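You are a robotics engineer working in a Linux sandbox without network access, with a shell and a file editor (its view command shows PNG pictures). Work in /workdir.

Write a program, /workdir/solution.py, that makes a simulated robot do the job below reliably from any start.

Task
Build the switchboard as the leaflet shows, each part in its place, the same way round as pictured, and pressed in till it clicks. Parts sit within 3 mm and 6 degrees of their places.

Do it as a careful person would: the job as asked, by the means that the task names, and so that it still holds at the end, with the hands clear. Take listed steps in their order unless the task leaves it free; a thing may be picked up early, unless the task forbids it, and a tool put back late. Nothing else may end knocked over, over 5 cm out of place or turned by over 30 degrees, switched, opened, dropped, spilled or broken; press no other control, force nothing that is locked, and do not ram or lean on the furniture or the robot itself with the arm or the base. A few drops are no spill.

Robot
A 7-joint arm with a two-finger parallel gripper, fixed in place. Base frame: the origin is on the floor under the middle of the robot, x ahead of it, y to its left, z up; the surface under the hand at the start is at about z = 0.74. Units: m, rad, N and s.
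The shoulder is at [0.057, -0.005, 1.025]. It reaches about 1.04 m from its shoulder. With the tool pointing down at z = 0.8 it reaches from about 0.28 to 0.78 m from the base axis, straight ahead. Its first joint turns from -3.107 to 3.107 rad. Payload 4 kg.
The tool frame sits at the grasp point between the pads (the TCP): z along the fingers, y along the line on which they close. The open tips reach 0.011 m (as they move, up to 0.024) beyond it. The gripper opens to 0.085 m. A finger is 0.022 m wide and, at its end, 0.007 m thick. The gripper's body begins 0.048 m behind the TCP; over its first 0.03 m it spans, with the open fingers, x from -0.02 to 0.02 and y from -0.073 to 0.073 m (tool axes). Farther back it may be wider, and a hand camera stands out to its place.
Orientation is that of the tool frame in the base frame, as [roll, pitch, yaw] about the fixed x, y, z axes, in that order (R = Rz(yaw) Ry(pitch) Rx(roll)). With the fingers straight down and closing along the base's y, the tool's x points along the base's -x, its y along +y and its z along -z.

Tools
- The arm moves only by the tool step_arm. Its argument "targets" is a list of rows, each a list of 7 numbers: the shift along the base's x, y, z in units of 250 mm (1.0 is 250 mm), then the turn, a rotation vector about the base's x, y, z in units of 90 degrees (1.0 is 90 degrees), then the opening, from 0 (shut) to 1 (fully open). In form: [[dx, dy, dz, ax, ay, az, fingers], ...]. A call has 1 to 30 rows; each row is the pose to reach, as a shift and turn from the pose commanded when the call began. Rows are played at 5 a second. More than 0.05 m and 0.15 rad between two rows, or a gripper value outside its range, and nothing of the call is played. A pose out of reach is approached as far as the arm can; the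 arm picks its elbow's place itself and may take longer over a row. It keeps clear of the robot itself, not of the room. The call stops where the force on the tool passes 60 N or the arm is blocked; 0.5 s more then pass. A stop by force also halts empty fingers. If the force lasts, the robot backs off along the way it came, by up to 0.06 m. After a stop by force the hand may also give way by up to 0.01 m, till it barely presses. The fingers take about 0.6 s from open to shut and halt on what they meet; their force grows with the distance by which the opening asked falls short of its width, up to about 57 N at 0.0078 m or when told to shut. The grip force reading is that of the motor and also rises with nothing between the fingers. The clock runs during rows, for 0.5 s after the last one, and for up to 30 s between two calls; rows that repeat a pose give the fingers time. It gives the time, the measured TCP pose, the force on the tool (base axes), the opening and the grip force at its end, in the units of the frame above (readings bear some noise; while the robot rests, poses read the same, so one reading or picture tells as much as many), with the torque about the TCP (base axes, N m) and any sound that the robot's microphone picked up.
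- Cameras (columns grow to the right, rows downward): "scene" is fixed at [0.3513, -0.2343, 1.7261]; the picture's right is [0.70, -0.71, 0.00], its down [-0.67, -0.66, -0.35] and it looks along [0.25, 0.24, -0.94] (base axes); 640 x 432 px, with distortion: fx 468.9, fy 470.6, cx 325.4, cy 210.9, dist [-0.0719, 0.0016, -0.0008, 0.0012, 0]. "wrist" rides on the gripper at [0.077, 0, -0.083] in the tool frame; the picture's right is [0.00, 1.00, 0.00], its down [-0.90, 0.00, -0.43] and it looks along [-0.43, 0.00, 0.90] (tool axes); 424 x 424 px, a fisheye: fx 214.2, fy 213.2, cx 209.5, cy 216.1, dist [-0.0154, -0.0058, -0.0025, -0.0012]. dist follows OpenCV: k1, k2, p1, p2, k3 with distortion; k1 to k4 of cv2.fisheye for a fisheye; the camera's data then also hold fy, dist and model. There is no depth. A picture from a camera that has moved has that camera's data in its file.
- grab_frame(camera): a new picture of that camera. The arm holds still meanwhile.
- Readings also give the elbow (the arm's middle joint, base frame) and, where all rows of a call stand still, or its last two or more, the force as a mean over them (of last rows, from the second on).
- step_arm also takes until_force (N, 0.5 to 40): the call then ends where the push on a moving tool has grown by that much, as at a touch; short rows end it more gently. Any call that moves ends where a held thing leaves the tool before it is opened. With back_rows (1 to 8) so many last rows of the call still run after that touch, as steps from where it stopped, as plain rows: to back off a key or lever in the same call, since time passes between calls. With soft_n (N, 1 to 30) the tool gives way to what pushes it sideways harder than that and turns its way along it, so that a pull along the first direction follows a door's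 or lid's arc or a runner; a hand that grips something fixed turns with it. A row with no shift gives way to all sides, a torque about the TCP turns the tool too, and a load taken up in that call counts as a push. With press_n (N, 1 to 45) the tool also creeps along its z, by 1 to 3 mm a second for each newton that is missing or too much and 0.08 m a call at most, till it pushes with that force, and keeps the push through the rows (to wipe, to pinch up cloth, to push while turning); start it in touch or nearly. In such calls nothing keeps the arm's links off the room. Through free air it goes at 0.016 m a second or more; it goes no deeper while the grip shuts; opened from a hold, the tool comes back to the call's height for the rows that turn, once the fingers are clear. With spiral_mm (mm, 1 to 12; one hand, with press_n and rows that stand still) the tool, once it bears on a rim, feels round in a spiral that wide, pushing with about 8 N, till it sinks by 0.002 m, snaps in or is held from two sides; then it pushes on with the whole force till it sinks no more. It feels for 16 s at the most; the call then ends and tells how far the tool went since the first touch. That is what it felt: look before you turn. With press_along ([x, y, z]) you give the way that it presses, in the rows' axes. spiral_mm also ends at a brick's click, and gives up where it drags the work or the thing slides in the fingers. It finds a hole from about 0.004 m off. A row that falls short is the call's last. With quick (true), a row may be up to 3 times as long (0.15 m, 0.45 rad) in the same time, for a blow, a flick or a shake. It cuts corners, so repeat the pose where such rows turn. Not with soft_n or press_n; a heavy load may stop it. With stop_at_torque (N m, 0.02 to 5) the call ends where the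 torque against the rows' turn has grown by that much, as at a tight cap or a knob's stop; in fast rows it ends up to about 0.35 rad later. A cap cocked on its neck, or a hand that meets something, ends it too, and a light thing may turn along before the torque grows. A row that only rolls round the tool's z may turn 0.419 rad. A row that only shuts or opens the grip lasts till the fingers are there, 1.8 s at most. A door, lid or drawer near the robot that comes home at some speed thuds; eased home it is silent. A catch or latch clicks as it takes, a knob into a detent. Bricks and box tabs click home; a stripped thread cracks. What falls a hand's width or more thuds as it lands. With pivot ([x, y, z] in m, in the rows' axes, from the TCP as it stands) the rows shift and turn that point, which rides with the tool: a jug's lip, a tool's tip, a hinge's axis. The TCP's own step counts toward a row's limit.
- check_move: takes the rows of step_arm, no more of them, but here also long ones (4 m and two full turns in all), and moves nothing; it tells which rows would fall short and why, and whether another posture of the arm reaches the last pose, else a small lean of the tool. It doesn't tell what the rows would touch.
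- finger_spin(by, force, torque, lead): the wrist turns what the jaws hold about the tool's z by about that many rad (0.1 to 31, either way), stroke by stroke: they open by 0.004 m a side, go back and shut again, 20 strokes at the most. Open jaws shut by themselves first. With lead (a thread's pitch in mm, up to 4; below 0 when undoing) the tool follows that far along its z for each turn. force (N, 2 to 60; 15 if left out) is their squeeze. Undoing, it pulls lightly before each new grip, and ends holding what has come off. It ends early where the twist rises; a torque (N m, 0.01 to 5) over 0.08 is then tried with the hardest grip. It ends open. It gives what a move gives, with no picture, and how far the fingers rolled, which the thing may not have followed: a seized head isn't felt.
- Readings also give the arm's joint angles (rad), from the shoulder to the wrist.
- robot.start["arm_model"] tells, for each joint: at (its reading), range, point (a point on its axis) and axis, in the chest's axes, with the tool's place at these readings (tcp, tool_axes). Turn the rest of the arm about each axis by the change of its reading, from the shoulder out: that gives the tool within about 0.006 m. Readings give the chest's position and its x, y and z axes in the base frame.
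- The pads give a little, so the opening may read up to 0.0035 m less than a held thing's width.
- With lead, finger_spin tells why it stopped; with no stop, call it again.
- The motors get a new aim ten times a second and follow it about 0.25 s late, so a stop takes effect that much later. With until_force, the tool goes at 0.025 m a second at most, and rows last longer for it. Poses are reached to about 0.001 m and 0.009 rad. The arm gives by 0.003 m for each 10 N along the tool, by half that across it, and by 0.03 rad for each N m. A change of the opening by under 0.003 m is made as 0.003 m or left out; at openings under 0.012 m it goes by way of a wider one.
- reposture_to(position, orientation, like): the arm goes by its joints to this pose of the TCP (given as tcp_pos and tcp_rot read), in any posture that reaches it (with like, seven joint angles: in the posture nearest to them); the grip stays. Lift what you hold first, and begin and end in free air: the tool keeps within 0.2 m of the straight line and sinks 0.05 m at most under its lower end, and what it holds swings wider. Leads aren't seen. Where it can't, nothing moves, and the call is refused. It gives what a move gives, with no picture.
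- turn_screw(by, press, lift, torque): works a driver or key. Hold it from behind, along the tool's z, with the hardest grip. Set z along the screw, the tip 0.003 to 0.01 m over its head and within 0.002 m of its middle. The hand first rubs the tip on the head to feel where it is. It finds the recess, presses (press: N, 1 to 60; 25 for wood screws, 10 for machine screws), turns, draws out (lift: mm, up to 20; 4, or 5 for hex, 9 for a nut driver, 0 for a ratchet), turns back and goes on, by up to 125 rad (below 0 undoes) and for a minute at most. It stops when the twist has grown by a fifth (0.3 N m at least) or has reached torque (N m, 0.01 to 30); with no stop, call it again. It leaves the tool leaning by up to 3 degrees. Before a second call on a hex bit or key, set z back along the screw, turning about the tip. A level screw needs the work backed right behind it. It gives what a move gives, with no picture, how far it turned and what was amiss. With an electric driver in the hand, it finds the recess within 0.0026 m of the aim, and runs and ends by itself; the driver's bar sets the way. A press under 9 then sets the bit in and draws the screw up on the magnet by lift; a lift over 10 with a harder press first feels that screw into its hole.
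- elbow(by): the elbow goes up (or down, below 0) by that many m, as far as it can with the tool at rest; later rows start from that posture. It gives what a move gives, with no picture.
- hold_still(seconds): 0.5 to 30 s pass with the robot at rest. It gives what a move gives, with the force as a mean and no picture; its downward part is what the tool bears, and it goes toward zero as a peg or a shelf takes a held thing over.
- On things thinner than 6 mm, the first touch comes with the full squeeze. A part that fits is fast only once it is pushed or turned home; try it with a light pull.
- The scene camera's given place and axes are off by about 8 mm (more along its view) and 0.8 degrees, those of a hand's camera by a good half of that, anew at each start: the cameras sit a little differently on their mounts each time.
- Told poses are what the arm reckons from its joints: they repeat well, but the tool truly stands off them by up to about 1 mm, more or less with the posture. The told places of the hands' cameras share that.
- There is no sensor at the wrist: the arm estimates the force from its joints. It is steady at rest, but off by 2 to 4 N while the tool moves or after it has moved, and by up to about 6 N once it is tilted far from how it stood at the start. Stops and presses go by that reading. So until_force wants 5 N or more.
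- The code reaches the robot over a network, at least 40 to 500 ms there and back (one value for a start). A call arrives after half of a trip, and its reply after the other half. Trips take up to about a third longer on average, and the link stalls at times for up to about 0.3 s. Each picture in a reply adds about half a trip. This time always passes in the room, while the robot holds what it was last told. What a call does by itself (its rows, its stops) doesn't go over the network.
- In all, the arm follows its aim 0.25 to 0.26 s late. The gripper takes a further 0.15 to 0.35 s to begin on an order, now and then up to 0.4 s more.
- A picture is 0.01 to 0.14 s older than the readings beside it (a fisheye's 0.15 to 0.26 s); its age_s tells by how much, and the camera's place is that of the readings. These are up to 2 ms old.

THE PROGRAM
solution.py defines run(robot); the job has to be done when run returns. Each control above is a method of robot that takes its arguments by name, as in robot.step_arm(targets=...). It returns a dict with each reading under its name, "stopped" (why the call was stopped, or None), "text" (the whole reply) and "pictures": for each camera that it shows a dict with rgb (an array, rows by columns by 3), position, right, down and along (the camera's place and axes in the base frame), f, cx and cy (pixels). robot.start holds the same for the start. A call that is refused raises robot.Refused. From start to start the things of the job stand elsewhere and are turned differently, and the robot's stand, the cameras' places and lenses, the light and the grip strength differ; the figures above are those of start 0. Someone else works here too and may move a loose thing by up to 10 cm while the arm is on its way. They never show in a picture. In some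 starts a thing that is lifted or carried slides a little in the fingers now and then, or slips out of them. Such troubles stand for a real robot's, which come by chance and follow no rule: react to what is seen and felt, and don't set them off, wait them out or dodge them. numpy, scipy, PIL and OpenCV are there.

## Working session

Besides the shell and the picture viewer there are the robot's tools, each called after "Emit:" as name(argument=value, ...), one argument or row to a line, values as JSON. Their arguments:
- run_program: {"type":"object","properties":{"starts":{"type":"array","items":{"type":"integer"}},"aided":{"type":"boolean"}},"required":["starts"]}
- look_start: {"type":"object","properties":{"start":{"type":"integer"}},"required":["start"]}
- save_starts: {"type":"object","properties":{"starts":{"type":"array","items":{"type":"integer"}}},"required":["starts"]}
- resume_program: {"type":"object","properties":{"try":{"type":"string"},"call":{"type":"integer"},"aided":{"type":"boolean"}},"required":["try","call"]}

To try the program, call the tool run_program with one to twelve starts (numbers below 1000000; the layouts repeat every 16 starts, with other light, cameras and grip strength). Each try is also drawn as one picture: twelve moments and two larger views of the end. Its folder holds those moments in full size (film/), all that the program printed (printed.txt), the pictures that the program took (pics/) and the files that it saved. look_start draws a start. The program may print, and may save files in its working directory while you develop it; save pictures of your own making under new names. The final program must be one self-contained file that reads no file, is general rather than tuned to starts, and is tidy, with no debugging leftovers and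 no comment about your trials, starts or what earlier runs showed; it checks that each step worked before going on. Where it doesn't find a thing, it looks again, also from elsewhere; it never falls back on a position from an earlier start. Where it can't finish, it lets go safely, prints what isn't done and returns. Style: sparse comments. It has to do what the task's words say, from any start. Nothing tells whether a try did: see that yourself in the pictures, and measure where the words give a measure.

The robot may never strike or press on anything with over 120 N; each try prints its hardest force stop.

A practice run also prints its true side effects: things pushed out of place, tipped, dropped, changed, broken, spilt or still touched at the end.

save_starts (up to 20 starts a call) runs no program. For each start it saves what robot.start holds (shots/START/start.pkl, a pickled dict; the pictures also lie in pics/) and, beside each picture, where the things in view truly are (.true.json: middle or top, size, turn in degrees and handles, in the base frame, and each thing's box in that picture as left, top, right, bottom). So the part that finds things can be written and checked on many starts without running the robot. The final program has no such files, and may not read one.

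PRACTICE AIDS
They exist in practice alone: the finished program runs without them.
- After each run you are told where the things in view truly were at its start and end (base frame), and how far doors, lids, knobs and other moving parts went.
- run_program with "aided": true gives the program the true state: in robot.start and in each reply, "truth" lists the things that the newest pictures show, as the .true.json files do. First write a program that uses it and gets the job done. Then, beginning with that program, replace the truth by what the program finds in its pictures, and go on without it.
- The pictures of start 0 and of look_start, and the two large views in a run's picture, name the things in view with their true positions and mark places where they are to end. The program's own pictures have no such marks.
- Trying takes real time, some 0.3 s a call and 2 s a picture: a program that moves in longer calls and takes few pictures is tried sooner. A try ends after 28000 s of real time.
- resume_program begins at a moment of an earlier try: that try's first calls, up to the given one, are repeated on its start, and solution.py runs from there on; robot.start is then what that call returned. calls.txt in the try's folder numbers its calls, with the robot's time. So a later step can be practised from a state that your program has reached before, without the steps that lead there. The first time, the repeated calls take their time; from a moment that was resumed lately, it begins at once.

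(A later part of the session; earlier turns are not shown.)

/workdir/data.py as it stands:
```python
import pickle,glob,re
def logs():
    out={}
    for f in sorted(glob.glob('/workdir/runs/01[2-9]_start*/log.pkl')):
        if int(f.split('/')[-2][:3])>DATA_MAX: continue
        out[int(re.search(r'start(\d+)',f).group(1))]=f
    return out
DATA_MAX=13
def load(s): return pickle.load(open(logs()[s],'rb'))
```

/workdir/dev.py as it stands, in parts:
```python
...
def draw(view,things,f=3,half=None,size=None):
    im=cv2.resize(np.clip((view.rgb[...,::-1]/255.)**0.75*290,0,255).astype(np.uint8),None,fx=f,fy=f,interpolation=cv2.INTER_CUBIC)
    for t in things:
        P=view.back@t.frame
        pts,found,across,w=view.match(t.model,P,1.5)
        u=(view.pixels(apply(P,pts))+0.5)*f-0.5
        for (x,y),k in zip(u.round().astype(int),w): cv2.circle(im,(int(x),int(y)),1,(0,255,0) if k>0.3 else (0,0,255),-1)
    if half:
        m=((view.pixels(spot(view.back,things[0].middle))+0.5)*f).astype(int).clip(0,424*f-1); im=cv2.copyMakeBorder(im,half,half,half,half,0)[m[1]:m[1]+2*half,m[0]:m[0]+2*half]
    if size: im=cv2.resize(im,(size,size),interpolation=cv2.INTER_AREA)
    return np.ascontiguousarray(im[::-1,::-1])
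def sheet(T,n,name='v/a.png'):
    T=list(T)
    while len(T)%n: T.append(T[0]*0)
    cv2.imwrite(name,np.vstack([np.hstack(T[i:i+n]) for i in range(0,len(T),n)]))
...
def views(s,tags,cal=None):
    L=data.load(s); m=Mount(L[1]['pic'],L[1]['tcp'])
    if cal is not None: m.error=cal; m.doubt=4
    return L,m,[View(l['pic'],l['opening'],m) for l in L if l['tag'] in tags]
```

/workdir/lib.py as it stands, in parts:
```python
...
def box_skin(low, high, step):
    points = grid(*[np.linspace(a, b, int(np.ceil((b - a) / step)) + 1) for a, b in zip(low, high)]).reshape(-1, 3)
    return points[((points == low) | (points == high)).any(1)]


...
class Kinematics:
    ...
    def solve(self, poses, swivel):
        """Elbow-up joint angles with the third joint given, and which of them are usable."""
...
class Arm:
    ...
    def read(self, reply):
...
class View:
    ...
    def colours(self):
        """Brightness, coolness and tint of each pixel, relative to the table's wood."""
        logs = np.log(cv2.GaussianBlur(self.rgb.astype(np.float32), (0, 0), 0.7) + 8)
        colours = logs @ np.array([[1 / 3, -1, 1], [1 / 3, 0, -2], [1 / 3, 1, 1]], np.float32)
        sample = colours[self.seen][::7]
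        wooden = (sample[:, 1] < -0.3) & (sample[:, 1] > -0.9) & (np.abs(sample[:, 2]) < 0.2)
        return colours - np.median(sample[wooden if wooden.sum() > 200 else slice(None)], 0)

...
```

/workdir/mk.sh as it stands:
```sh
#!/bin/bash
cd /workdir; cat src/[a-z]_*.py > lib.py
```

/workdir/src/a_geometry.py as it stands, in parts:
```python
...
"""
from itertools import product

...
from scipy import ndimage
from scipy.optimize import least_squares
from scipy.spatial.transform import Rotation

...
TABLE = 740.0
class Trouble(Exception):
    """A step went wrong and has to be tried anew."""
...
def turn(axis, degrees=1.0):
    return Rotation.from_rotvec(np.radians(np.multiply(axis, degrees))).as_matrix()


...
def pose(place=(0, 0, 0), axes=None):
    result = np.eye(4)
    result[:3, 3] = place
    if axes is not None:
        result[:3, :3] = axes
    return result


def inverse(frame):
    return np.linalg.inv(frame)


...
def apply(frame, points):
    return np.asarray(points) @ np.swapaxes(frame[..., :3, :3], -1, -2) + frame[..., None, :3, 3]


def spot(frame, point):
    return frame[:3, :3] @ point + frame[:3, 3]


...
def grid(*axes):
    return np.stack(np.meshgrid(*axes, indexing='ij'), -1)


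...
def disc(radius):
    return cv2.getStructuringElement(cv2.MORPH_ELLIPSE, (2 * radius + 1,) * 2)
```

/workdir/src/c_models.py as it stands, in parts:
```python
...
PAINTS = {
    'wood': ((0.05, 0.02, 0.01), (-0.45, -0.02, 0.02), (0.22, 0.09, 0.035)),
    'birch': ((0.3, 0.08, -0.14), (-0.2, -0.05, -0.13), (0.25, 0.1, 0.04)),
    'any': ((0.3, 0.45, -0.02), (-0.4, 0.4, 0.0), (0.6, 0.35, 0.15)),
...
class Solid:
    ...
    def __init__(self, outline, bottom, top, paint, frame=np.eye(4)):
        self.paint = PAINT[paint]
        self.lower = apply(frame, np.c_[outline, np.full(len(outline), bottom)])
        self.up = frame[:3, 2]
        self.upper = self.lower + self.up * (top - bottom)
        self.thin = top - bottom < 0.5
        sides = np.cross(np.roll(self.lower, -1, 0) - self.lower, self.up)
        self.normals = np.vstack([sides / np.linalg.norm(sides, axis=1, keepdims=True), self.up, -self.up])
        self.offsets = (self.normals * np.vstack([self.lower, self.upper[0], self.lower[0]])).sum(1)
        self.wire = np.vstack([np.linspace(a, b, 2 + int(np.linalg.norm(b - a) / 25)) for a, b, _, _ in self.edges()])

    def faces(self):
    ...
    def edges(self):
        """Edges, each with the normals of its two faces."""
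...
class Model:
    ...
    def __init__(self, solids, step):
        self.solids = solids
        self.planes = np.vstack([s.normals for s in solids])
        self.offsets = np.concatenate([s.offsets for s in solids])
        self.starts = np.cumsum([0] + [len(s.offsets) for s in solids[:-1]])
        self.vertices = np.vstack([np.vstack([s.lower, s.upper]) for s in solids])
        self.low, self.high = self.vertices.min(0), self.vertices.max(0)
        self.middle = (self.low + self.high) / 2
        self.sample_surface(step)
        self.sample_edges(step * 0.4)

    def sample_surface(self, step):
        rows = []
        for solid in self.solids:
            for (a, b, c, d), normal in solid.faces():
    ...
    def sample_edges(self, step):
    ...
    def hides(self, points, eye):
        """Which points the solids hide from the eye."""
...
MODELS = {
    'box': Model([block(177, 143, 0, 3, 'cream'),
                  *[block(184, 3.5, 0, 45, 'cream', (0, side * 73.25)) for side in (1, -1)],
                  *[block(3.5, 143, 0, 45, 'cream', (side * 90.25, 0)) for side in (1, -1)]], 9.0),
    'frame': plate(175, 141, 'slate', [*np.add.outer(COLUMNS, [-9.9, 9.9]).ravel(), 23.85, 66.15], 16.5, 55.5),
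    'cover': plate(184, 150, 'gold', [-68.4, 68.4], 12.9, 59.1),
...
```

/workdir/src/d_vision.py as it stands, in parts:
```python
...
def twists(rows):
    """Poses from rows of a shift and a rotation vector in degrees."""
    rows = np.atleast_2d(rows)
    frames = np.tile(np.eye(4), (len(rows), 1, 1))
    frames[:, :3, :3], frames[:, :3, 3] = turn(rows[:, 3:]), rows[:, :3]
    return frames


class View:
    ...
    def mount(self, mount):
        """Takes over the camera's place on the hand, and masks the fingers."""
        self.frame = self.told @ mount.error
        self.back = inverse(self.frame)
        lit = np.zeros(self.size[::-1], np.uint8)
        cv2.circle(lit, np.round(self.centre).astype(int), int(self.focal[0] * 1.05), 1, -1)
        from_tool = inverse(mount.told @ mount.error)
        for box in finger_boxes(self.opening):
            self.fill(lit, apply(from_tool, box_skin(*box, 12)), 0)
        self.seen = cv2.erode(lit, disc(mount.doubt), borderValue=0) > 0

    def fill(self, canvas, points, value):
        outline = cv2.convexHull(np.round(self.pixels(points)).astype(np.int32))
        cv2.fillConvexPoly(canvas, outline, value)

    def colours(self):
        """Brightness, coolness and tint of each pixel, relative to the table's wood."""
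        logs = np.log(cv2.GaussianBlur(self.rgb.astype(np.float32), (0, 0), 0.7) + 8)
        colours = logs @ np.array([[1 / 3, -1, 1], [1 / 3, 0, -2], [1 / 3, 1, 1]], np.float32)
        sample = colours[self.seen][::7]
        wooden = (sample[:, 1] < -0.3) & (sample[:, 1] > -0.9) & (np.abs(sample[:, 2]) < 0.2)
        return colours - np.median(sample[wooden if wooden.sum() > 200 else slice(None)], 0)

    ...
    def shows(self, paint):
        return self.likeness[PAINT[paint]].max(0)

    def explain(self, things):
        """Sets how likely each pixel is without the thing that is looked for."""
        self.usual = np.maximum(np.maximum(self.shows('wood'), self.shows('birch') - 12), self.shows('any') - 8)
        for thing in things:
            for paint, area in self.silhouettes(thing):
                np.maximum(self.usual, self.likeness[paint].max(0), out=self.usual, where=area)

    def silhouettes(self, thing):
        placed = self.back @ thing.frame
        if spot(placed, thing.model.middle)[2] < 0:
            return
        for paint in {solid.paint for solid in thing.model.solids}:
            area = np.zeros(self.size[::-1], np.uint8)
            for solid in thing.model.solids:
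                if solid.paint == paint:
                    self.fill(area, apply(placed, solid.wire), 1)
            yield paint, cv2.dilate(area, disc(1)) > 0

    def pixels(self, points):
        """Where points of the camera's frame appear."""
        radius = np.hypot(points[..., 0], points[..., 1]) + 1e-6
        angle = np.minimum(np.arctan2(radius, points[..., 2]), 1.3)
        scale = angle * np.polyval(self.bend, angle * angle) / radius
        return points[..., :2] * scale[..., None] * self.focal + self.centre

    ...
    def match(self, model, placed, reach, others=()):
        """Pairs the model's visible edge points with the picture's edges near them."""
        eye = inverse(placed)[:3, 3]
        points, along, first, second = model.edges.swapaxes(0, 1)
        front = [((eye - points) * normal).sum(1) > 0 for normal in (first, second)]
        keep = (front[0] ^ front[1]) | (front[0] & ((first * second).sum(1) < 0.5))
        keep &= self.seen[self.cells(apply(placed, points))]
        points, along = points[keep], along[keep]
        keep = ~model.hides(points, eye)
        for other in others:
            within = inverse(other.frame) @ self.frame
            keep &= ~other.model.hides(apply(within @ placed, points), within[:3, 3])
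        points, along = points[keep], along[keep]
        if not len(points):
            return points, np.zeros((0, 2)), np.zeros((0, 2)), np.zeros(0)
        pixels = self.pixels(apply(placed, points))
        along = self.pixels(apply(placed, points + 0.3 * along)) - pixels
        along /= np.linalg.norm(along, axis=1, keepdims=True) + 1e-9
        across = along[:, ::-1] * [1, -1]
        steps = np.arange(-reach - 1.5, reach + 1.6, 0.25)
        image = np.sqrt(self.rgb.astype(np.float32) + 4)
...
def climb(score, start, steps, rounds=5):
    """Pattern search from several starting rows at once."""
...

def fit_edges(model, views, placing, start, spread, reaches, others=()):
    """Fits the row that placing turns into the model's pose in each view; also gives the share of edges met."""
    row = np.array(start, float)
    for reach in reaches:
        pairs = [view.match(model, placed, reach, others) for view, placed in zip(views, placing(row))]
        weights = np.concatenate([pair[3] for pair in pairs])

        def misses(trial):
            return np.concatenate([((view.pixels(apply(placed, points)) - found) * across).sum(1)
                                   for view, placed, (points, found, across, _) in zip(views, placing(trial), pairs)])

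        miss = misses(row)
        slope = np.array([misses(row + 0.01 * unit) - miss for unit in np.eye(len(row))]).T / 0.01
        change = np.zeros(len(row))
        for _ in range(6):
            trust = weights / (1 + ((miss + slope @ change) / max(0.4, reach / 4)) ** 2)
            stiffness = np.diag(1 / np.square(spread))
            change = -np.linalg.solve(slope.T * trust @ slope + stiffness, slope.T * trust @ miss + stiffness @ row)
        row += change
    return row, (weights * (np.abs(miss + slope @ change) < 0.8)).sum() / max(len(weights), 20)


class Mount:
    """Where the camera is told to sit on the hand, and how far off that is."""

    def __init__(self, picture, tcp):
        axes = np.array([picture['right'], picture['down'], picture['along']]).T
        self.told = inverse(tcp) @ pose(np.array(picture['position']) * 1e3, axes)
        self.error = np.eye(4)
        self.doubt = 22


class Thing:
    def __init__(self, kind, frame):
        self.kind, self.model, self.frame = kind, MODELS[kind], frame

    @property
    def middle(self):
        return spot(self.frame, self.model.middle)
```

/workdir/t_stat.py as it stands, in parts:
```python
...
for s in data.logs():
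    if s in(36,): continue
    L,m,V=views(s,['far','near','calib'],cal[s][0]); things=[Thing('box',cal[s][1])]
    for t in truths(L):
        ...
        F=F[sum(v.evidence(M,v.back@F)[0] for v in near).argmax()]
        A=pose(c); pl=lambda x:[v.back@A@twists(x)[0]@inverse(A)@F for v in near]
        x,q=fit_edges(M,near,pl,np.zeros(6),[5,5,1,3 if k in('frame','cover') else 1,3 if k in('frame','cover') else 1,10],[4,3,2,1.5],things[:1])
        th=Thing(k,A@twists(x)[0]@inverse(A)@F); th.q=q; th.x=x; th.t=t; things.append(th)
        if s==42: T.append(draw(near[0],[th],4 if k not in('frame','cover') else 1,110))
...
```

```bash
cd /workdir && python - <<'E'
s=open('/workdir/src/c_models.py').read()
s=s.replace("""        self.wire = np.vstack([np.linspace(a, b, 2 + int(np.linalg.norm(b - a) / 25)) for a, b, _, _ in self.edges()])
""","")
s=s.replace("""        self.sample_surface(step)
        self.sample_edges(step * 0.4)
""","""        self.sample_surface(step)
        self.sample_edges(step * 0.4)
        faces = [(np.linspace(quad, np.roll(quad, -1, 0), 6, endpoint=False, axis=1).reshape(-1, 3), normal, solid.paint)
                 for solid in solids for quad, normal in solid.faces()]
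        self.outlines, self.face_normals, self.face_paints = map(np.array, zip(*faces))
""")
s+='''PLATES = ('frame', 'cover')
SMALL = tuple(kind for kind in MODELS if kind not in ('box', *PLATES))
SYMMETRY = {'box': 2, 'cover': 2, 'lamp': 2, 'fuse': 2, 'dimmer': 2, 'knob': 12}


def attitudes(kind):
    """The ways in which a part can rest, upright first."""
    if kind == 'knob':
        return [np.eye(3), turn(Y, 90), turn(X, 180)]
    if kind in SMALL:
        return [np.eye(3), turn(Y, 85.7), turn(Y, -85.7), turn(X, 80.8), turn(X, -80.8), turn(X, 180)]
    return [np.eye(3)]


def resting(kind, axes, place):
    """The pose of a part with these axes whose middle is over the place and whose lowest point is at it."""
    model = MODELS[kind]
    return pose(place - np.r_[(axes @ model.middle)[:2], (model.vertices @ axes[2]).min()], axes)


class Thing:
    def __init__(self, kind, frame):
        self.kind, self.model, self.frame = kind, MODELS[kind], frame

    @property
    def middle(self):
        return spot(self.frame, self.model.middle)

    @property
    def top(self):
        return apply(self.frame, self.model.vertices)[:, 2].max()
'''
open('/workdir/src/c_models.py','w').write(s)

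s=open('/workdir/src/d_vision.py').read()
a=s.index("    def explain"); b=s.index("    def pixels")
s=s[:a]+'''    def explain(self, things):
        """Sets how likely each pixel is without the thing that is looked for."""
        faces = []
        for thing in things:
            model = thing.model
            outlines, normals = apply(thing.frame, model.outlines), model.face_normals @ thing.frame[:3, :3].T
            points = apply(self.back, outlines)
            front = (((self.frame[:3, 3] - outlines[:, 0]) * normals).sum(1) > 0) & (points[..., 2].max(1) > 0)
            faces += zip(outlines[front, :, 2].mean(1), (2 * model.face_paints + (normals[:, 2] < 0.5))[front].tolist(),
                         np.round(self.pixels(points[front])).astype(np.int32))
        labels = np.zeros(self.seen.shape, np.uint8)
        for _, label, outline in sorted(faces, key=lambda face: face[0]):
            cv2.fillPoly(labels, [outline], label)
        self.usual = np.maximum(np.maximum(self.shows('wood'), self.shows('birch') - 12), self.shows('any') - 8)
        for label in {face[1] for face in faces}:
            area = cv2.dilate(np.uint8(labels == label), disc(2)) > 0
            np.maximum(self.usual, self.likeness[label // 2, label % 2], out=self.usual, where=area)

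    def sees(self, point, others=()):
        return self.seen[self.cells(spot(self.back, point))] and not any(
            other.model.hides(apply(inverse(other.frame), [point]), spot(inverse(other.frame), self.frame[:3, 3]))[0]
            for other in others)

'''+s[b:]
s=s.replace('''            self.fill(lit, apply(from_tool, box_skin(*box, 12)), 0)
''','''            outline = np.round(self.pixels(apply(from_tool, box_skin(*box, 12)))).astype(np.int32)
            cv2.fillConvexPoly(lit, cv2.convexHull(outline), 0)
''')
a=s.index("    def fill("); b=s.index("    def colours")
s=s[:a]+s[b:]
s=s.replace('''        for other in others:
            within = inverse(other.frame) @ self.frame
            keep &= ~other.model.hides(apply(within @ placed, points), within[:3, 3])
''','''        for model_in_way, placed_in_way in others:
            within = inverse(placed_in_way)
            keep &= ~model_in_way.hides(apply(within @ placed, points), within[:3, 3])
''')
a=s.index("def fit_edges"); b=s.index("class Mount")
s=s[:a]+'''def fit_edges(things, views, about, spread, reaches, others=()):
    """Moves things as one body about a frame till their edges meet those in the pictures.

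    The spread is that of six motions of the body and, if given, of six of the camera. Returns both
    motions and the share of the edges that were met.
    """
    spread = np.r_[spread, np.zeros(12 - len(spread))]
    free = np.nonzero(spread)[0]
    stiffness = np.diag(1 / spread[free] ** 2)

    def motions(row):
        body, camera = twists(row.reshape(2, 6))
        return about @ body @ inverse(about), camera

    def placing(row):
        body, camera = motions(row)
        return [[inverse(camera) @ view.back @ body @ thing.frame for thing in things] for view in views]

    def misses(row):
        return np.concatenate([((view.pixels(apply(placed, points)) - found) * across).sum(1)
                               for (view, points, found, across, _), placed in zip(pairs, chain(*placing(row)))])

    row = np.zeros(12)
    for reach in reaches:
        pairs = []
        for view, poses in zip(views, placing(row)):
            bodies = [(thing.model, placed) for thing, placed in zip(things, poses)]
            fixed = [(other.model, view.back @ other.frame) for other in others]
            pairs += [(view, *view.match(*body, reach, bodies[:i] + bodies[i + 1:] + fixed)) for i, body in enumerate(bodies)]
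        weights = np.concatenate([pair[4] for pair in pairs])
        miss = misses(row)
        slope = np.array([misses(row + 0.01 * unit) - miss for unit in np.eye(12)[free]]).T / 0.01
        change = np.zeros(len(free))
        for _ in range(6):
            trust = weights / (1 + ((miss + slope @ change) / max(0.4, reach / 4)) ** 2)
            change = -np.linalg.solve(slope.T * trust @ slope + stiffness, slope.T * trust @ miss + stiffness @ row[free])
        row[free] += change
    return *motions(row), (weights * (np.abs(miss + slope @ change) < 0.8)).sum() / max(len(weights), 20)


def evidence(model, views, frames):
    """The summed evidence of the views for each pose, and its mean per pixel."""
    total, area = np.sum([view.evidence(model, view.back @ frames) for view in views], 0)
    return total, total / np.maximum(area, 50)


def settle(model, views, frames, steps, rounds=4):
    """Shifts and turns each pose about the model's middle to where the evidence is greatest."""
    middles = np.array([pose(spot(frame, model.middle)) for frame in frames])
    local = inverse(middles) @ frames

    def poses(rows):
        index = rows[:, 6].astype(int)
        return middles[index] @ twists(rows[:, :6]) @ local[index]

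    rows, best = climb(lambda trials: evidence(model, views, poses(trials))[0],
                       np.c_[np.zeros((len(frames), 6)), np.arange(len(frames))], [*steps, 0], rounds)
    return poses(rows), best


'''+s[b:]
s=s[:s.index("\n\nclass Thing")]+"\n"
open('/workdir/src/d_vision.py','w').write(s.rstrip()+"\n")
s=open('/workdir/src/a_geometry.py').read()
s=s.replace("from itertools import product","from itertools import chain, product").replace("from scipy.optimize import least_squares\n","")
open('/workdir/src/a_geometry.py','w').write(s)
E
cat > src/e_room.py <<'E'


# ---------------------------------------------------------------- the room

CELL = 2.0
ORIGIN = np.array([160.0, -600.0])
GROUND = grid(ORIGIN[0] + CELL * np.arange(450), ORIGIN[1] + CELL * np.arange(660), [TABLE])[:, :, 0].astype(np.float32)
CARD_SLOPE = 1.6
TALLEST = 170.0
UNSEEN, STRANGE = -1, 999


def map_cells(points):
    cells = np.clip((points[..., :2] - ORIGIN) / CELL + 0.5, 0, np.array(GROUND.shape[:2]) - 1).astype(np.int32)
    return cells[..., 0], cells[..., 1]


def fill_map(canvas, points, value):
    outline = np.round((points[:, 1::-1] - ORIGIN[::-1]) / CELL * 8).astype(np.int32)
    cv2.fillConvexPoly(canvas, cv2.convexHull(outline), float(value), shift=3)


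def shadow(view, things=()):
    """For each spot of the table: the height down to which the ray to it is known to be free."""
    wood = view.shows('wood') > np.maximum(view.shows('birch'), view.shows('any') - 8)
    marks = np.where(view.seen, np.where(cv2.medianBlur(np.uint8(wood), 3), 0, STRANGE), UNSEEN).astype(np.int16)
    marks = marks[view.cells(apply(view.back.astype(np.float32), GROUND))]
    known = np.zeros_like(marks)
    eye = view.frame[:3, 3]
    for thing in sorted(things, key=lambda thing: thing.top):
        points = apply(thing.frame, thing.model.vertices)
        fill_map(known, eye + (points - eye) * (eye[2] - TABLE) / (eye[2] - points[:, 2:]), thing.top - TABLE)
    return np.where(marks == STRANGE, np.where(known := cv2.dilate(known, disc(2)), known, STRANGE), marks).astype(np.int16)


def votes(views, shadows, height):
    """How many views see through each spot at this height, and how many see something strange there."""
    free, strange = np.zeros((2, *GROUND.shape[:2]), np.uint8)
    for view, marks in zip(views, shadows):
        eye = view.frame[:3, 3]
        if eye[2] - TABLE > height + 30:
            scale = (eye[2] - TABLE - height) / (eye[2] - TABLE)
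            shift = (eye[1::-1] - ORIGIN[::-1]) / CELL * (1 - scale)
            layer = cv2.warpAffine(marks, np.c_[np.eye(2) * scale, shift], marks.shape[::-1],
                                   flags=cv2.INTER_NEAREST, borderValue=UNSEEN)
            free += (layer >= 0) & (layer < height)
            strange += layer == STRANGE
    return free, strange


def span(flags, cells):
    """The first and the last coordinate of the longest run of flags."""
    runs, _ = ndimage.label(ndimage.median_filter(flags, 7))
    if not runs.any():
        raise Trouble('no table in view')
    return cells[runs == np.bincount(runs[runs > 0]).argmax()][[0, -1]]


class Room:
    """The heights of all that is no part of the job: walls, standing cards and other things."""

    def __init__(self, views):
        shadows = [shadow(view) for view in views]
        free, strange = votes(views, shadows, 1)
        wood = cv2.morphologyEx(np.uint8(free > strange), cv2.MORPH_OPEN, disc(3)) > 0
        xs, ys = GROUND[:, 0, 0], GROUND[0, :, 1]
        self.right, self.left = span(wood.sum(0) > 25, ys)
        self.front, self.back = span(wood.sum(1) > 8, xs)
        self.walls = (GROUND[..., 1] < self.right) | (GROUND[..., 0] > self.back + 20)
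        self.open = ~self.walls & (GROUND[..., 0] > self.front + 10)
        self.heights = np.where(self.walls, 2000, np.where(self.open, TALLEST, 0)).astype(np.float32)

    def measure(self, views, things):
        shadows = [shadow(view, things) for view in views]
        cards = self.cards(views, shadows)
        self.open = ~self.walls & (GROUND[..., 0] > self.front + 10) & (cv2.dilate(cards, disc(3)) == 0)
        shadows = [np.where(self.open | (marks != STRANGE), marks, UNSEEN) for marks in shadows]
        heights = np.zeros_like(cards)
        below = np.uint8(self.open)
        for height in range(4, int(TALLEST) + 30, 8):
            free, strange = votes(views, shadows, height)
            solid = np.uint8((strange >= 2) & (strange > 3 * free))
            if height == 4:
                solid = cv2.morphologyEx(solid, cv2.MORPH_OPEN, disc(2))
            below = solid & cv2.dilate(below, disc(6))
            heights[below > 0] = height + 5
        self.heights = np.where(self.walls, 2000, np.maximum(heights, cards)).astype(np.float32)

    def cards(self, views, shadows):
        """Finds cards that lean back, as wide slopes that no view sees through."""
        steps = np.arange(2, 160, 4)
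        hits = []
        for height in steps:
            free, strange = votes(views, shadows, height)
            solid = (strange > 2 * free) | (free + strange == 0) & (height > 30)
            hits.append(np.roll(solid, -round(height / CARD_SLOPE / CELL), 0))
        foot = np.all(hits[:3], 0) & (np.mean(hits, 0) > 0.93) & (GROUND[..., 0] > self.back - 280) & ~self.walls
        xs = GROUND[:, 0, 0]
        start = ndimage.median_filter(np.where(foot.any(0), xs[foot.argmax(0)], 2000), 45)
        return np.clip((xs[:, None] - start) * CARD_SLOPE, 0, 280).astype(np.float32)
E
./mk.sh
cat > t_room.py <<'E'
from dev import *
import sys
cal=pickle.load(open('cal.pkl','rb')); TH=pickle.load(open('things.pkl','rb'))
def show(H,extra=None):
    im=cv2.applyColorMap(np.uint8(np.clip(H/200,0,1)**0.6*255),cv2.COLORMAP_TURBO); im[H==0]=30
    if extra is not None: im[extra&(H==0)]=(90,90,90)
    return np.ascontiguousarray(im[::-1,::-1][:410,30:610])
if __name__=='__main__':
  T=[]
  for s in [16,27,34,37,17,19,42,44,47]:
    L,m,V=views(s,['far','near','calib','hub'],cal[s][0]); things=[Thing(*t) for t in TH[s]]
    t0=time.time(); r0=Room(V[:1]); r=Room(V); r.measure(V,things)
    K=np.zeros_like(r.heights)
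    for t in things: fill_map(K,apply(t.frame,t.model.vertices),1)
    print(s,[round(float(x)) for x in(r0.right,r0.front,r0.back,r.right,r.left,r.front,r.back,things[0].frame[1,3])],round(time.time()-t0,1))
    T.append(show(r.heights,K>0))
  sheet(T,3)
E
python t_stat.py >/dev/null 2>&1; python - <<'E'
import re
s=open('/workdir/t_stat.py').read()
s=s.replace("""A=pose(c); pl=lambda x:[v.back@A@twists(x)[0]@inverse(A)@F for v in near]
        x,q=fit_edges(M,near,pl,np.zeros(6),""","""x,_,q=fit_edges([Thing(k,F)],near,pose(c),""").replace("A@twists(x)[0]@inverse(A)@F); th.q","x@F); th.q").replace("    if s in(36,): continue\n","")
open('/workdir/t_stat.py','w').write(s)
E
python t_stat.py | tail -22; python t_room.py
```

```text
wood   top   [0.19 0.03 0.02] sd [0.14 0.07 0.03] between [0.03 0.01 0.  ] 111548
birch  top   [ 0.28  0.08 -0.13] sd [0.24 0.09 0.05] between [0.02 0.02 0.01] 17373
white  top   [ 0.88  0.55 -0.03] sd [0.15 0.04 0.02] between [0.02 0.01 0.  ] 40430
white  side  [ 0.27  0.48 -0.01] sd [0.33 0.08 0.03] between [0.07 0.01 0.  ] 17953
grey   top   [ 0.41  0.6  -0.01] sd [0.17 0.04 0.02] between [0.06 0.01 0.  ] 11590
grey   side  [-0.06  0.55  0.01] sd [0.28 0.08 0.03] between [0.09 0.02 0.01] 3651
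body   top   [-0.05  0.61  0.  ] sd [0.19 0.08 0.03] between [0.03 0.01 0.  ] 37980
body   side  [-0.69  0.42  0.03] sd [0.28 0.18 0.04] between [0.06 0.03 0.01] 28714
black  top   [-0.39  0.56 -0.02] sd [0.36 0.12 0.04] between [0.13 0.02 0.01] 7818
black  side  [-0.97  0.34  0.02] sd [0.27 0.18 0.04] between [0.06 0.07 0.02] 3805
blue   top   [0.14 1.39 0.11] sd [0.24 0.3  0.07] between [0.08 0.06 0.02] 4919
blue   side  [-0.36  1.23  0.19] sd [0.28 0.37 0.09] between [0.14 0.22 0.03] 2756
red    top   [-0.1  -0.56  0.91] sd [0.18 0.18 0.16] between [0.06 0.05 0.04] 5407
red    side  [-0.71 -0.69  0.65] sd [0.36 0.46 0.32] between [0.1  0.22 0.13] 3428
orange top   [-0.18 -0.7   0.65] sd [0.31 0.2  0.09] between [0.14 0.14 0.04] 1074
orange side  [-0.65 -0.88  0.5 ] sd [0.24 0.26 0.14] between [0.18 0.15 0.1 ] 1368
gold   top   [ 0.37 -0.16 -0.36] sd [0.22 0.1  0.08] between [0.03 0.01 0.01] 14451
gold   side  [-0.24 -0.24 -0.35] sd [0.23 0.1  0.07] between [0.1  0.04 0.03] 1948
slate  top   [ 0.21  0.64 -0.01] sd [0.19 0.05 0.02] between [0.04 0.01 0.  ] 35495
slate  side  [-0.57  0.52  0.01] sd [0.28 0.1  0.04] between [0.07 0.03 0.01] 6525
cream  top   [ 0.63  0.43 -0.09] sd [0.26 0.04 0.03] between [0.02 0.01 0.  ] 50702
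cream  side  [ 0.18  0.34 -0.12] sd [0.24 0.06 0.03] between [0.03 0.01 0.  ] 26498
16 [-356, 192, 748, -356, 718, 192, 976, 200] 1.0
27 [-356, 192, 752, -354, 718, 192, 996, 201] 1.0
34 [-354, 192, 770, -356, 718, 192, 994, 200] 1.0
37 [-356, 190, 772, -356, 718, 190, 872, 200] 1.0
17 [-402, 190, 758, -460, 718, 192, 880, 100] 1.1
19 [-458, 194, 776, -458, 718, 194, 994, 101] 1.0
42 [-358, 192, 746, -358, 718, 190, 880, 201] 1.0
44 [-458, 194, 756, -458, 718, 194, 976, 101] 1.0
47 [-354, 194, 774, -354, 718, 194, 992, 201] 1.0
```

View /workdir/v/a.png

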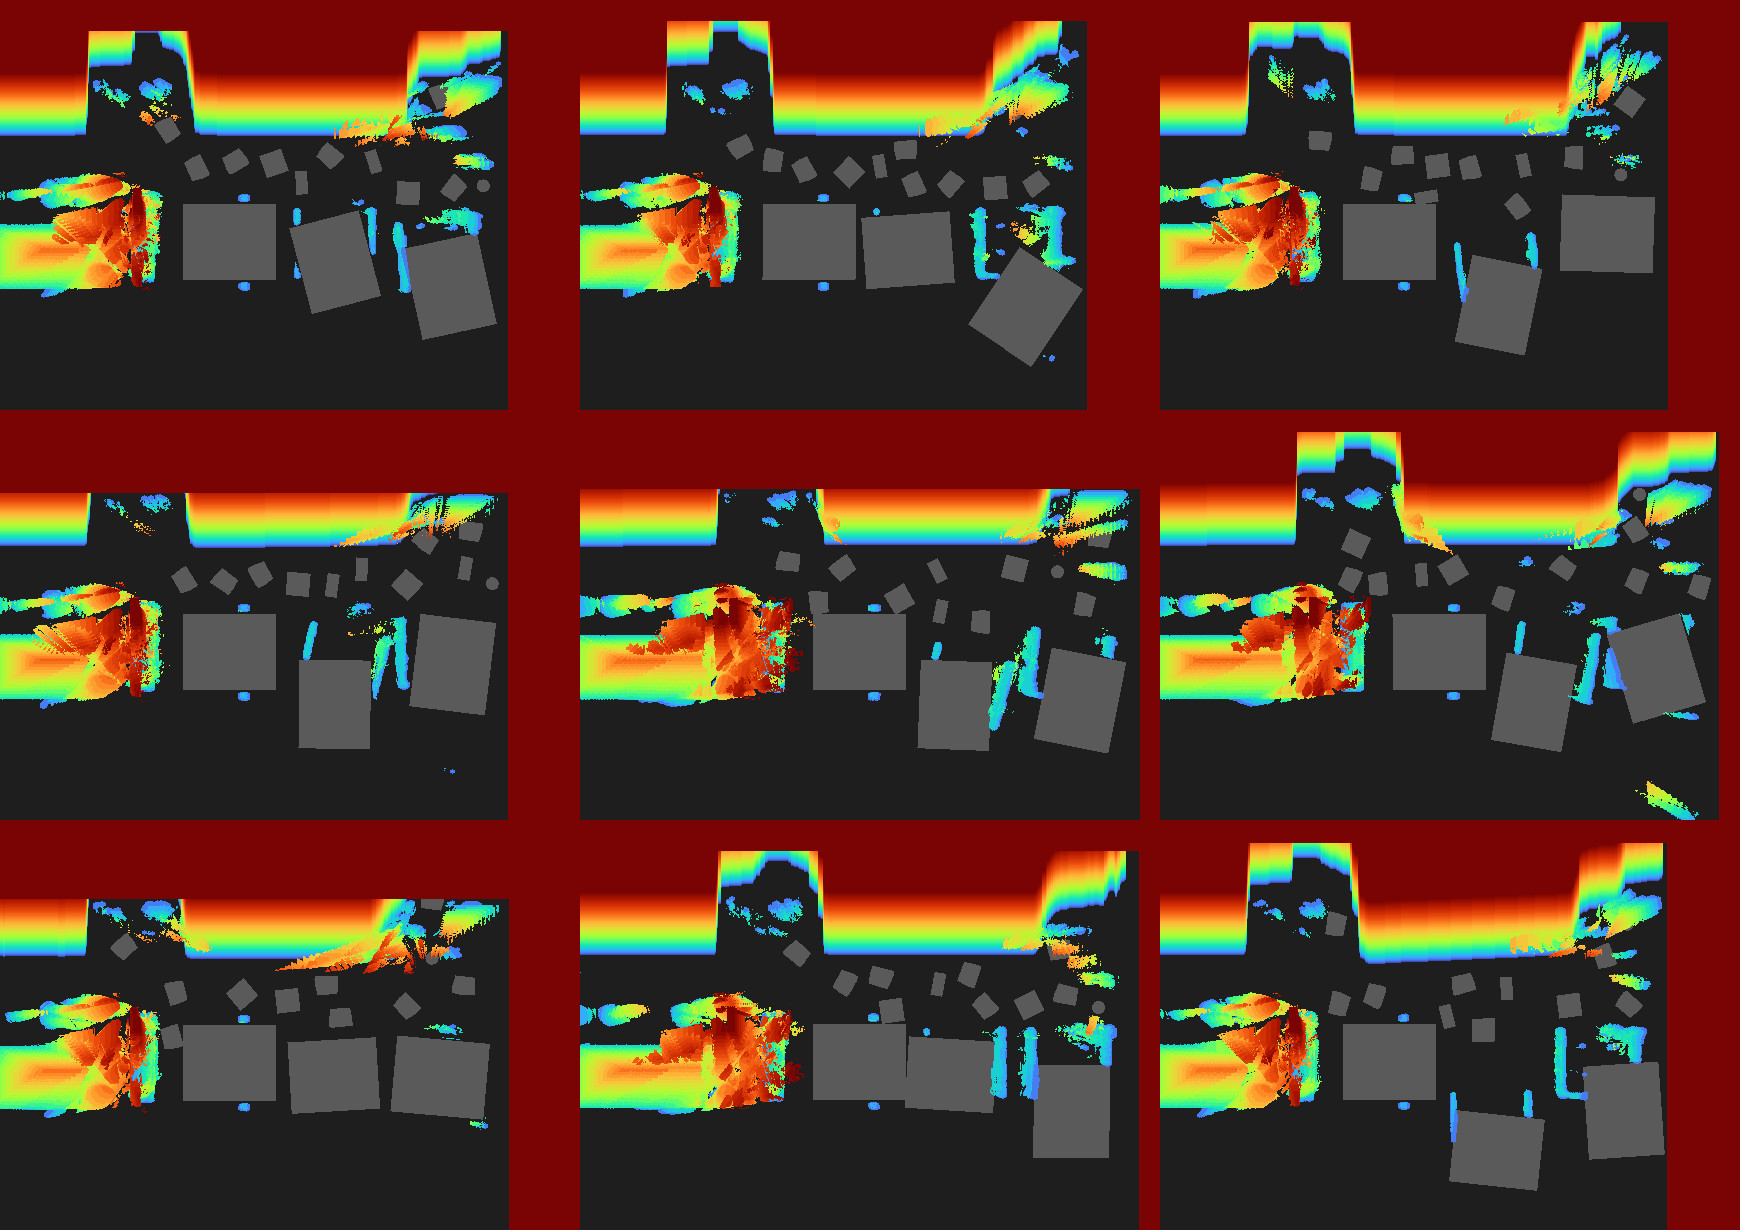

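```bash
cd /workdir && cat > t_w.py <<'E'
from dev import *
cal=pickle.load(open('cal.pkl','rb'))
T=[]
for s in (42,17):
    L,m,V=views(s,['far'],cal[s][0])
    for v in (V[0],V[1],V[4]):
        wood=v.shows('wood')>np.maximum(v.shows('birch'),v.shows('any')-8); bi=v.shows('birch')>v.shows('any')-8
        im=np.clip((v.rgb[...,::-1]/255.)**0.6*290,0,255).astype(np.uint8); T.append(im[::-1,::-1].copy())
        im=im.copy(); im[~wood]=im[~wood]//2+np.uint8([100,0,0]); im[~wood&bi]=(0,255,0); im[~v.seen]=0; T.append(im[::-1,::-1].copy())
    v=V[0]; C=v.colours()[::-1,::-1]
    for p in [(30,260),(60,250),(100,280),(150,300),(200,330),(300,150),(80,200)]: print(s,p,np.median(C[p[0]-4:p[0]+4,p[1]-4:p[1]+4].reshape(-1,3),0),v.rgb[::-1,::-1][p])
sheet(T,4)
E
python t_w.py
```

```text
42 (30, 260) [-0.81  0.49 -0.09] [20 23 21]
42 (60, 250) [0.42 0.01 0.02] [116  92  69]
42 (100, 280) [0.52 0.61 0.  ] [ 96 109 113]
42 (150, 300) [-0.83  0.3  -0.04] [24 22 19]
42 (200, 330) [0.22 0.15 0.06] [89 74 61]
42 (300, 150) [-0.23 -0.12 -0.03] [62 46 32]
42 (80, 200) [0.38 0.08 0.04] [107  86  69]
17 (30, 260) [-0.96  0.52 -0.1 ] [17 18 17]
17 (60, 250) [-0.86  0.51 -0.1 ] [18 20 18]
17 (100, 280) [-0.11  0.34  0.06] [53 45 40]
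17 (150, 300) [-0.75  0.35  0.01] [21 19 17]
17 (200, 330) [0.25 0.04 0.01] [92 73 57]
17 (300, 150) [-0.07 -0.15 -0.06] [72 54 35]
17 (80, 200) [0.39 0.13 0.06] [99 81 65]
```

View /workdir/v/a.png

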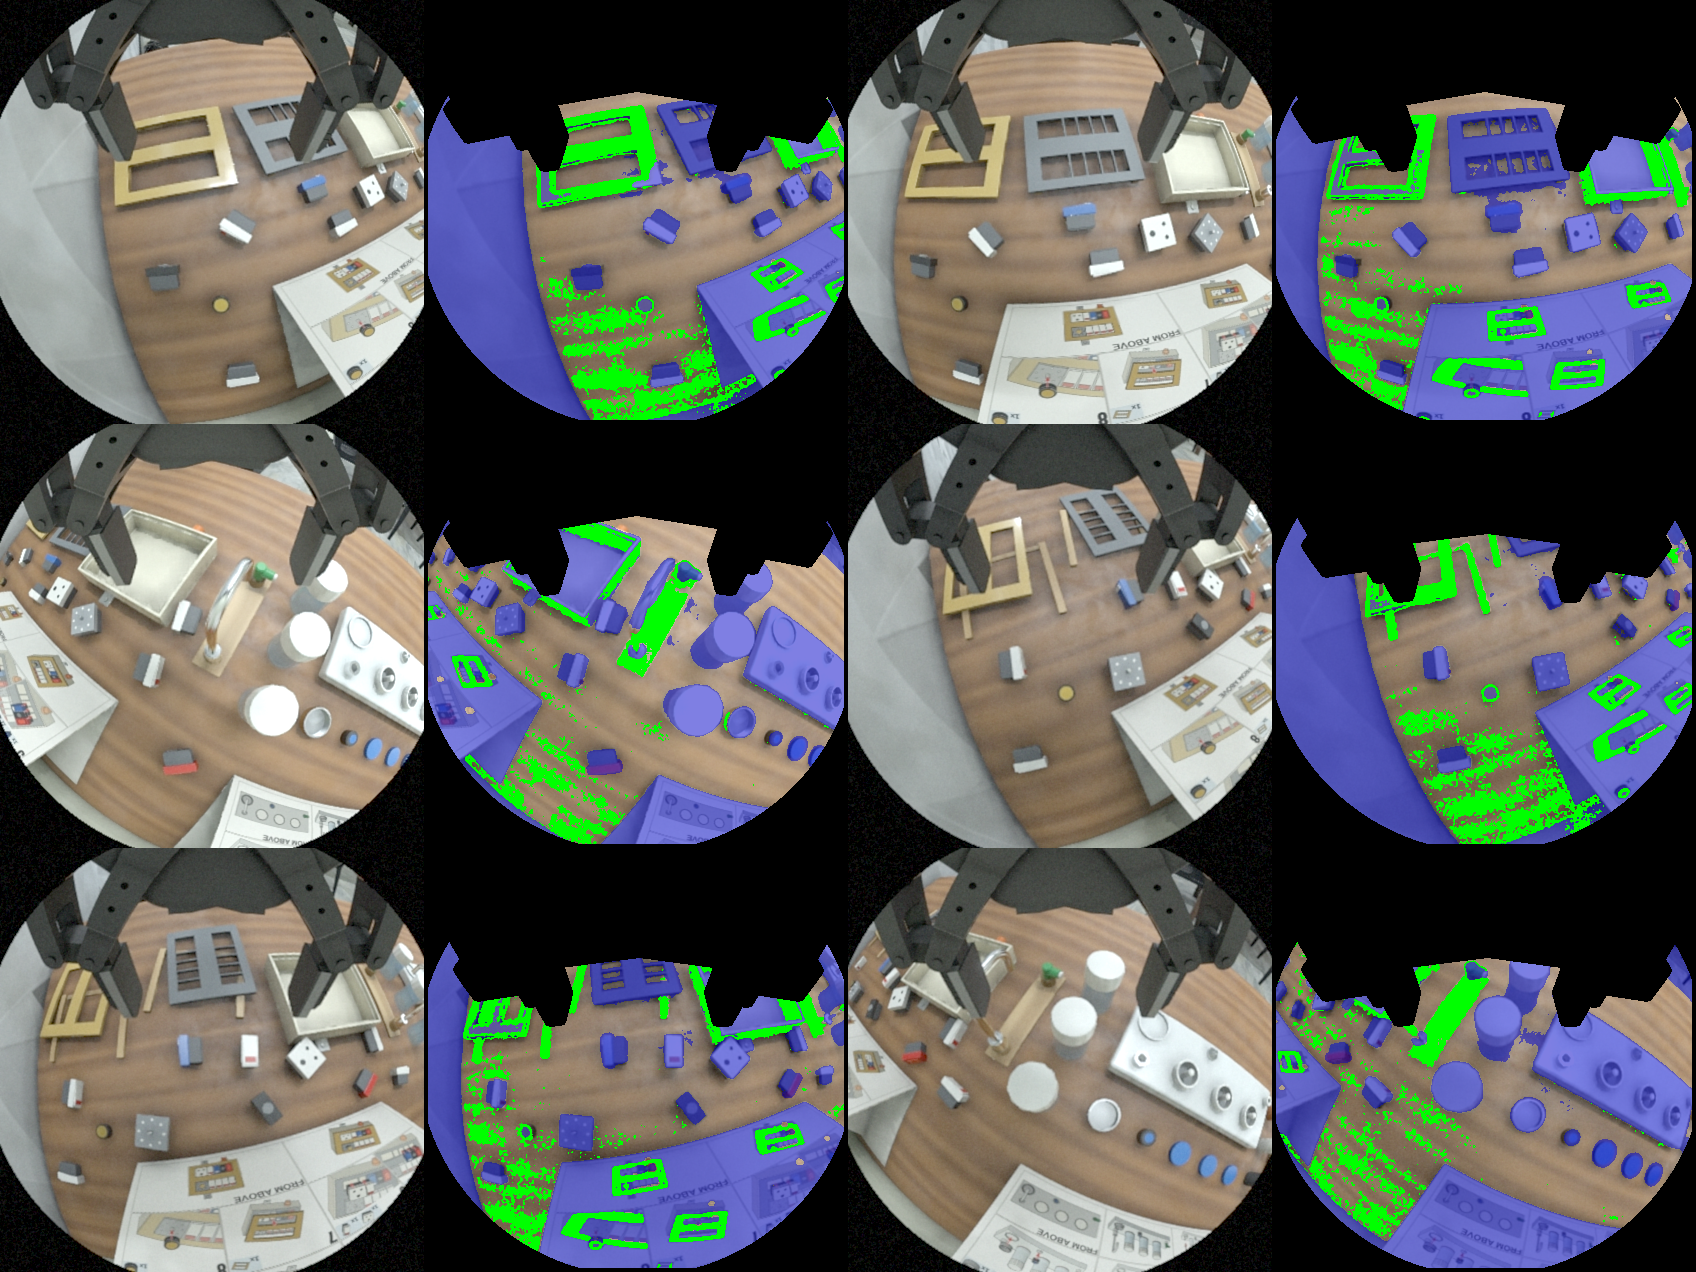

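```bash
cd /workdir && sed -i "s/'wood': ((0.05, 0.02, 0.01), (-0.45, -0.02, 0.02), (0.22, 0.09, 0.035))/'wood': ((0.08, 0.03, 0.02), (-0.35, -0.07, -0.03), (0.22, 0.1, 0.035))/; s/'birch': ((0.3, 0.08, -0.14), (-0.2, -0.05, -0.13), (0.25, 0.1, 0.04))/'birch': ((0.45, 0.08, -0.14), (0.2, 0.0, -0.16), (0.2, 0.1, 0.035))/" src/c_models.py && sed -i "s/wood = view.shows('wood') > np.maximum(view.shows('birch'), view.shows('any') - 8)/wood = view.shows('wood') > np.maximum(view.shows('birch'), view.shows('any')) - 8/" src/e_room.py && sed -i 's/return np.ascontiguousarray(im\[::-1,::-1\])/return im/' dev.py && ./mk.sh && python t_room.py
```

```text
16 [-356, 192, 762, -356, 718, 192, 998, 200] 1.2
27 [-354, 194, 762, -354, 718, 194, 1002, 201] 1.1
34 [-354, 192, 774, -356, 718, 192, 1000, 200] 1.1
37 [-354, 190, 776, -356, 718, 190, 996, 200] 1.2
17 [-462, 192, 770, -460, 718, 192, 1000, 100] 1.1
19 [-458, 194, 782, -456, 718, 194, 1002, 101] 1.1
42 [-358, 192, 762, -356, 718, 190, 996, 201] 1.2
44 [-456, 194, 762, -456, 718, 194, 1000, 101] 1.1
47 [-354, 194, 774, -354, 718, 194, 1000, 201] 1.1
```

View /workdir/v/a.png

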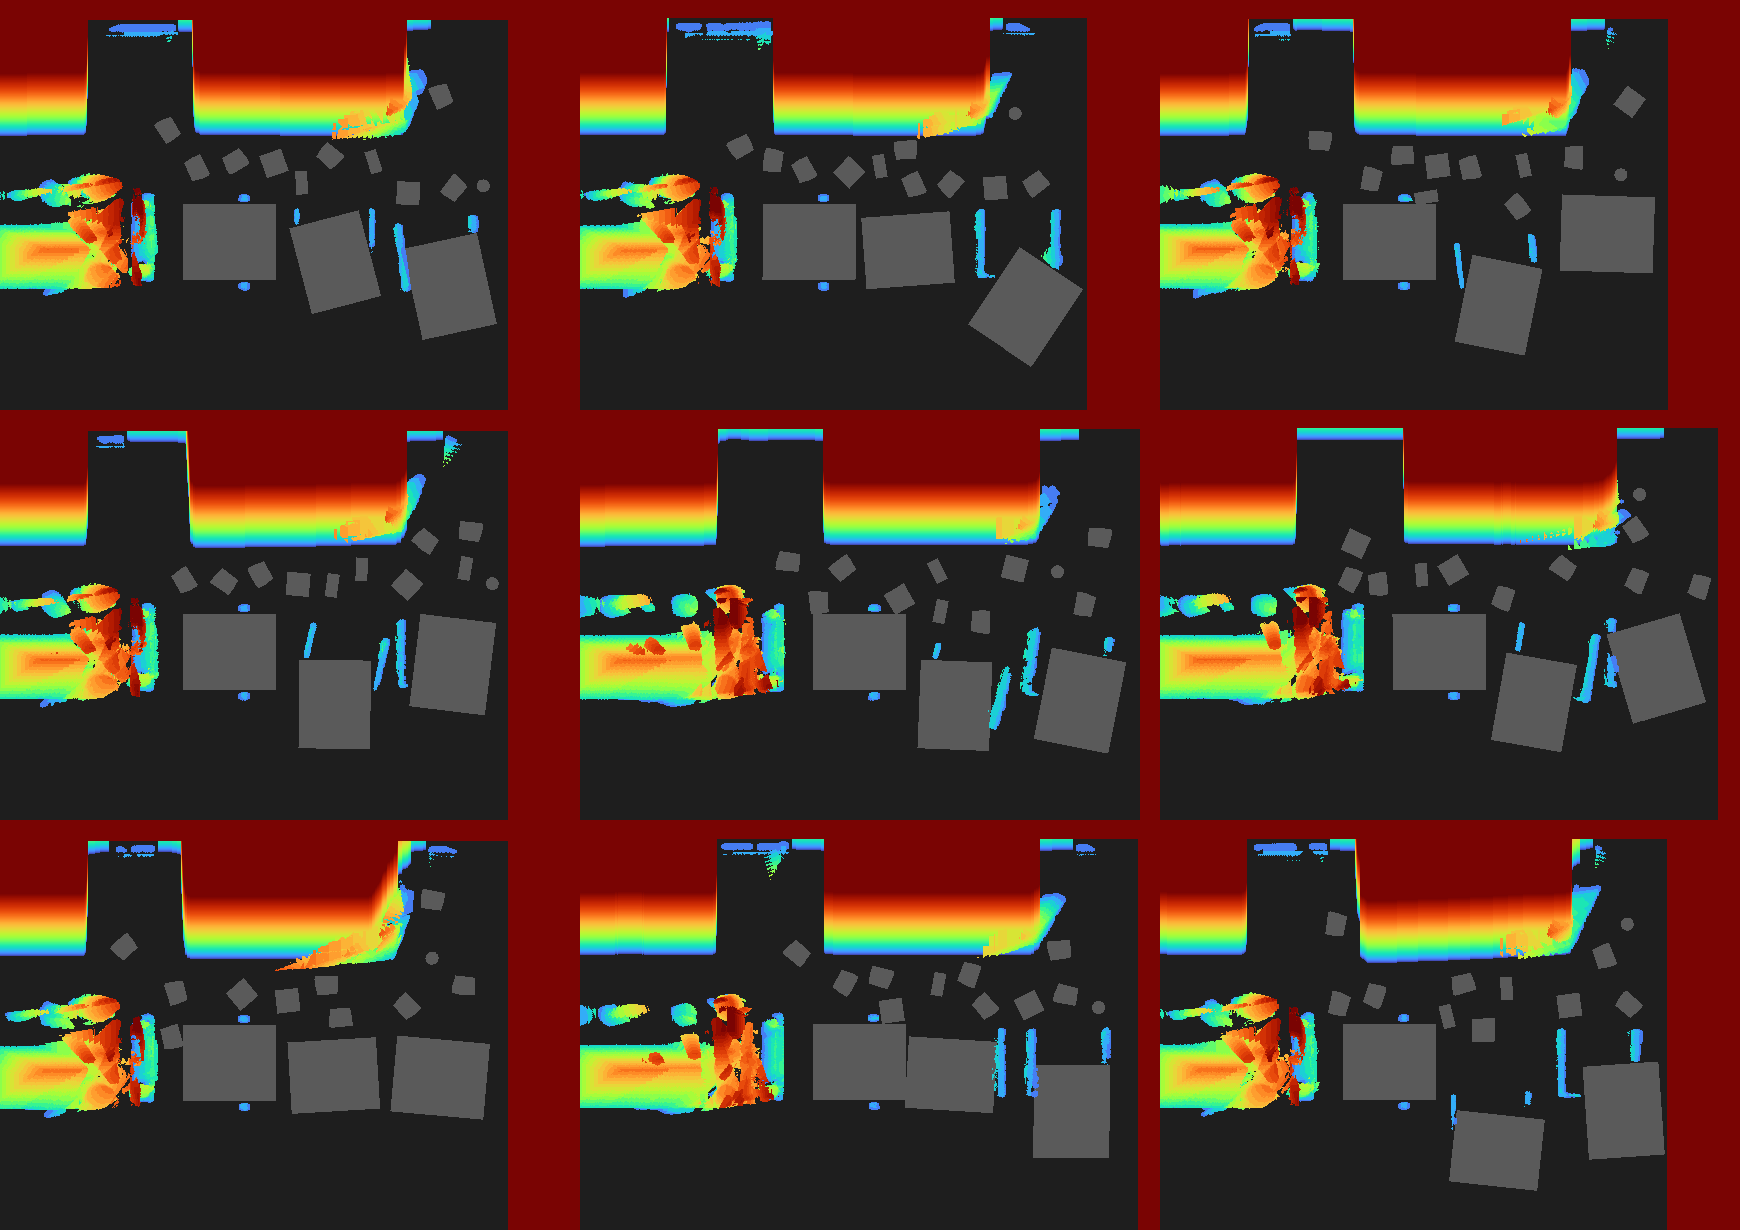

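```bash
cd /workdir && cat > t_sp.py <<'E'
from dev import *
cal=pickle.load(open('cal.pkl','rb')); TH=pickle.load(open('things.pkl','rb'))
T=[]
for s in [16,42,17,19,44,23]:
    L,m,V=views(s,['far','near','calib','hub'],cal[s][0]); things=[Thing(*t) for t in TH[s]]
    by=things[0].frame[1,3]; sh=[shadow(v,things) for v in V]
    R=[];N=[]
    for h in range(2,202,2):
        f,st=votes(V,sh,h); R.append(st/(f+st+1e-3)); N.append(f+st)
    R=np.array(R); j=int((by+173+600)/2); i=int((580-160)/2)
    a=R[::-1,i-60:i+60,j-12:j+12].max(2); b=R[::-1,i-35:i+35,j-60:j+60].max(1)
    T+=[cv2.resize(cv2.applyColorMap(np.uint8(x*255),cv2.COLORMAP_TURBO),None,fx=3,fy=3,interpolation=0) for x in(a,b)]
sheet(T,4)
E
python t_sp.py
```

```text
(no output)
```

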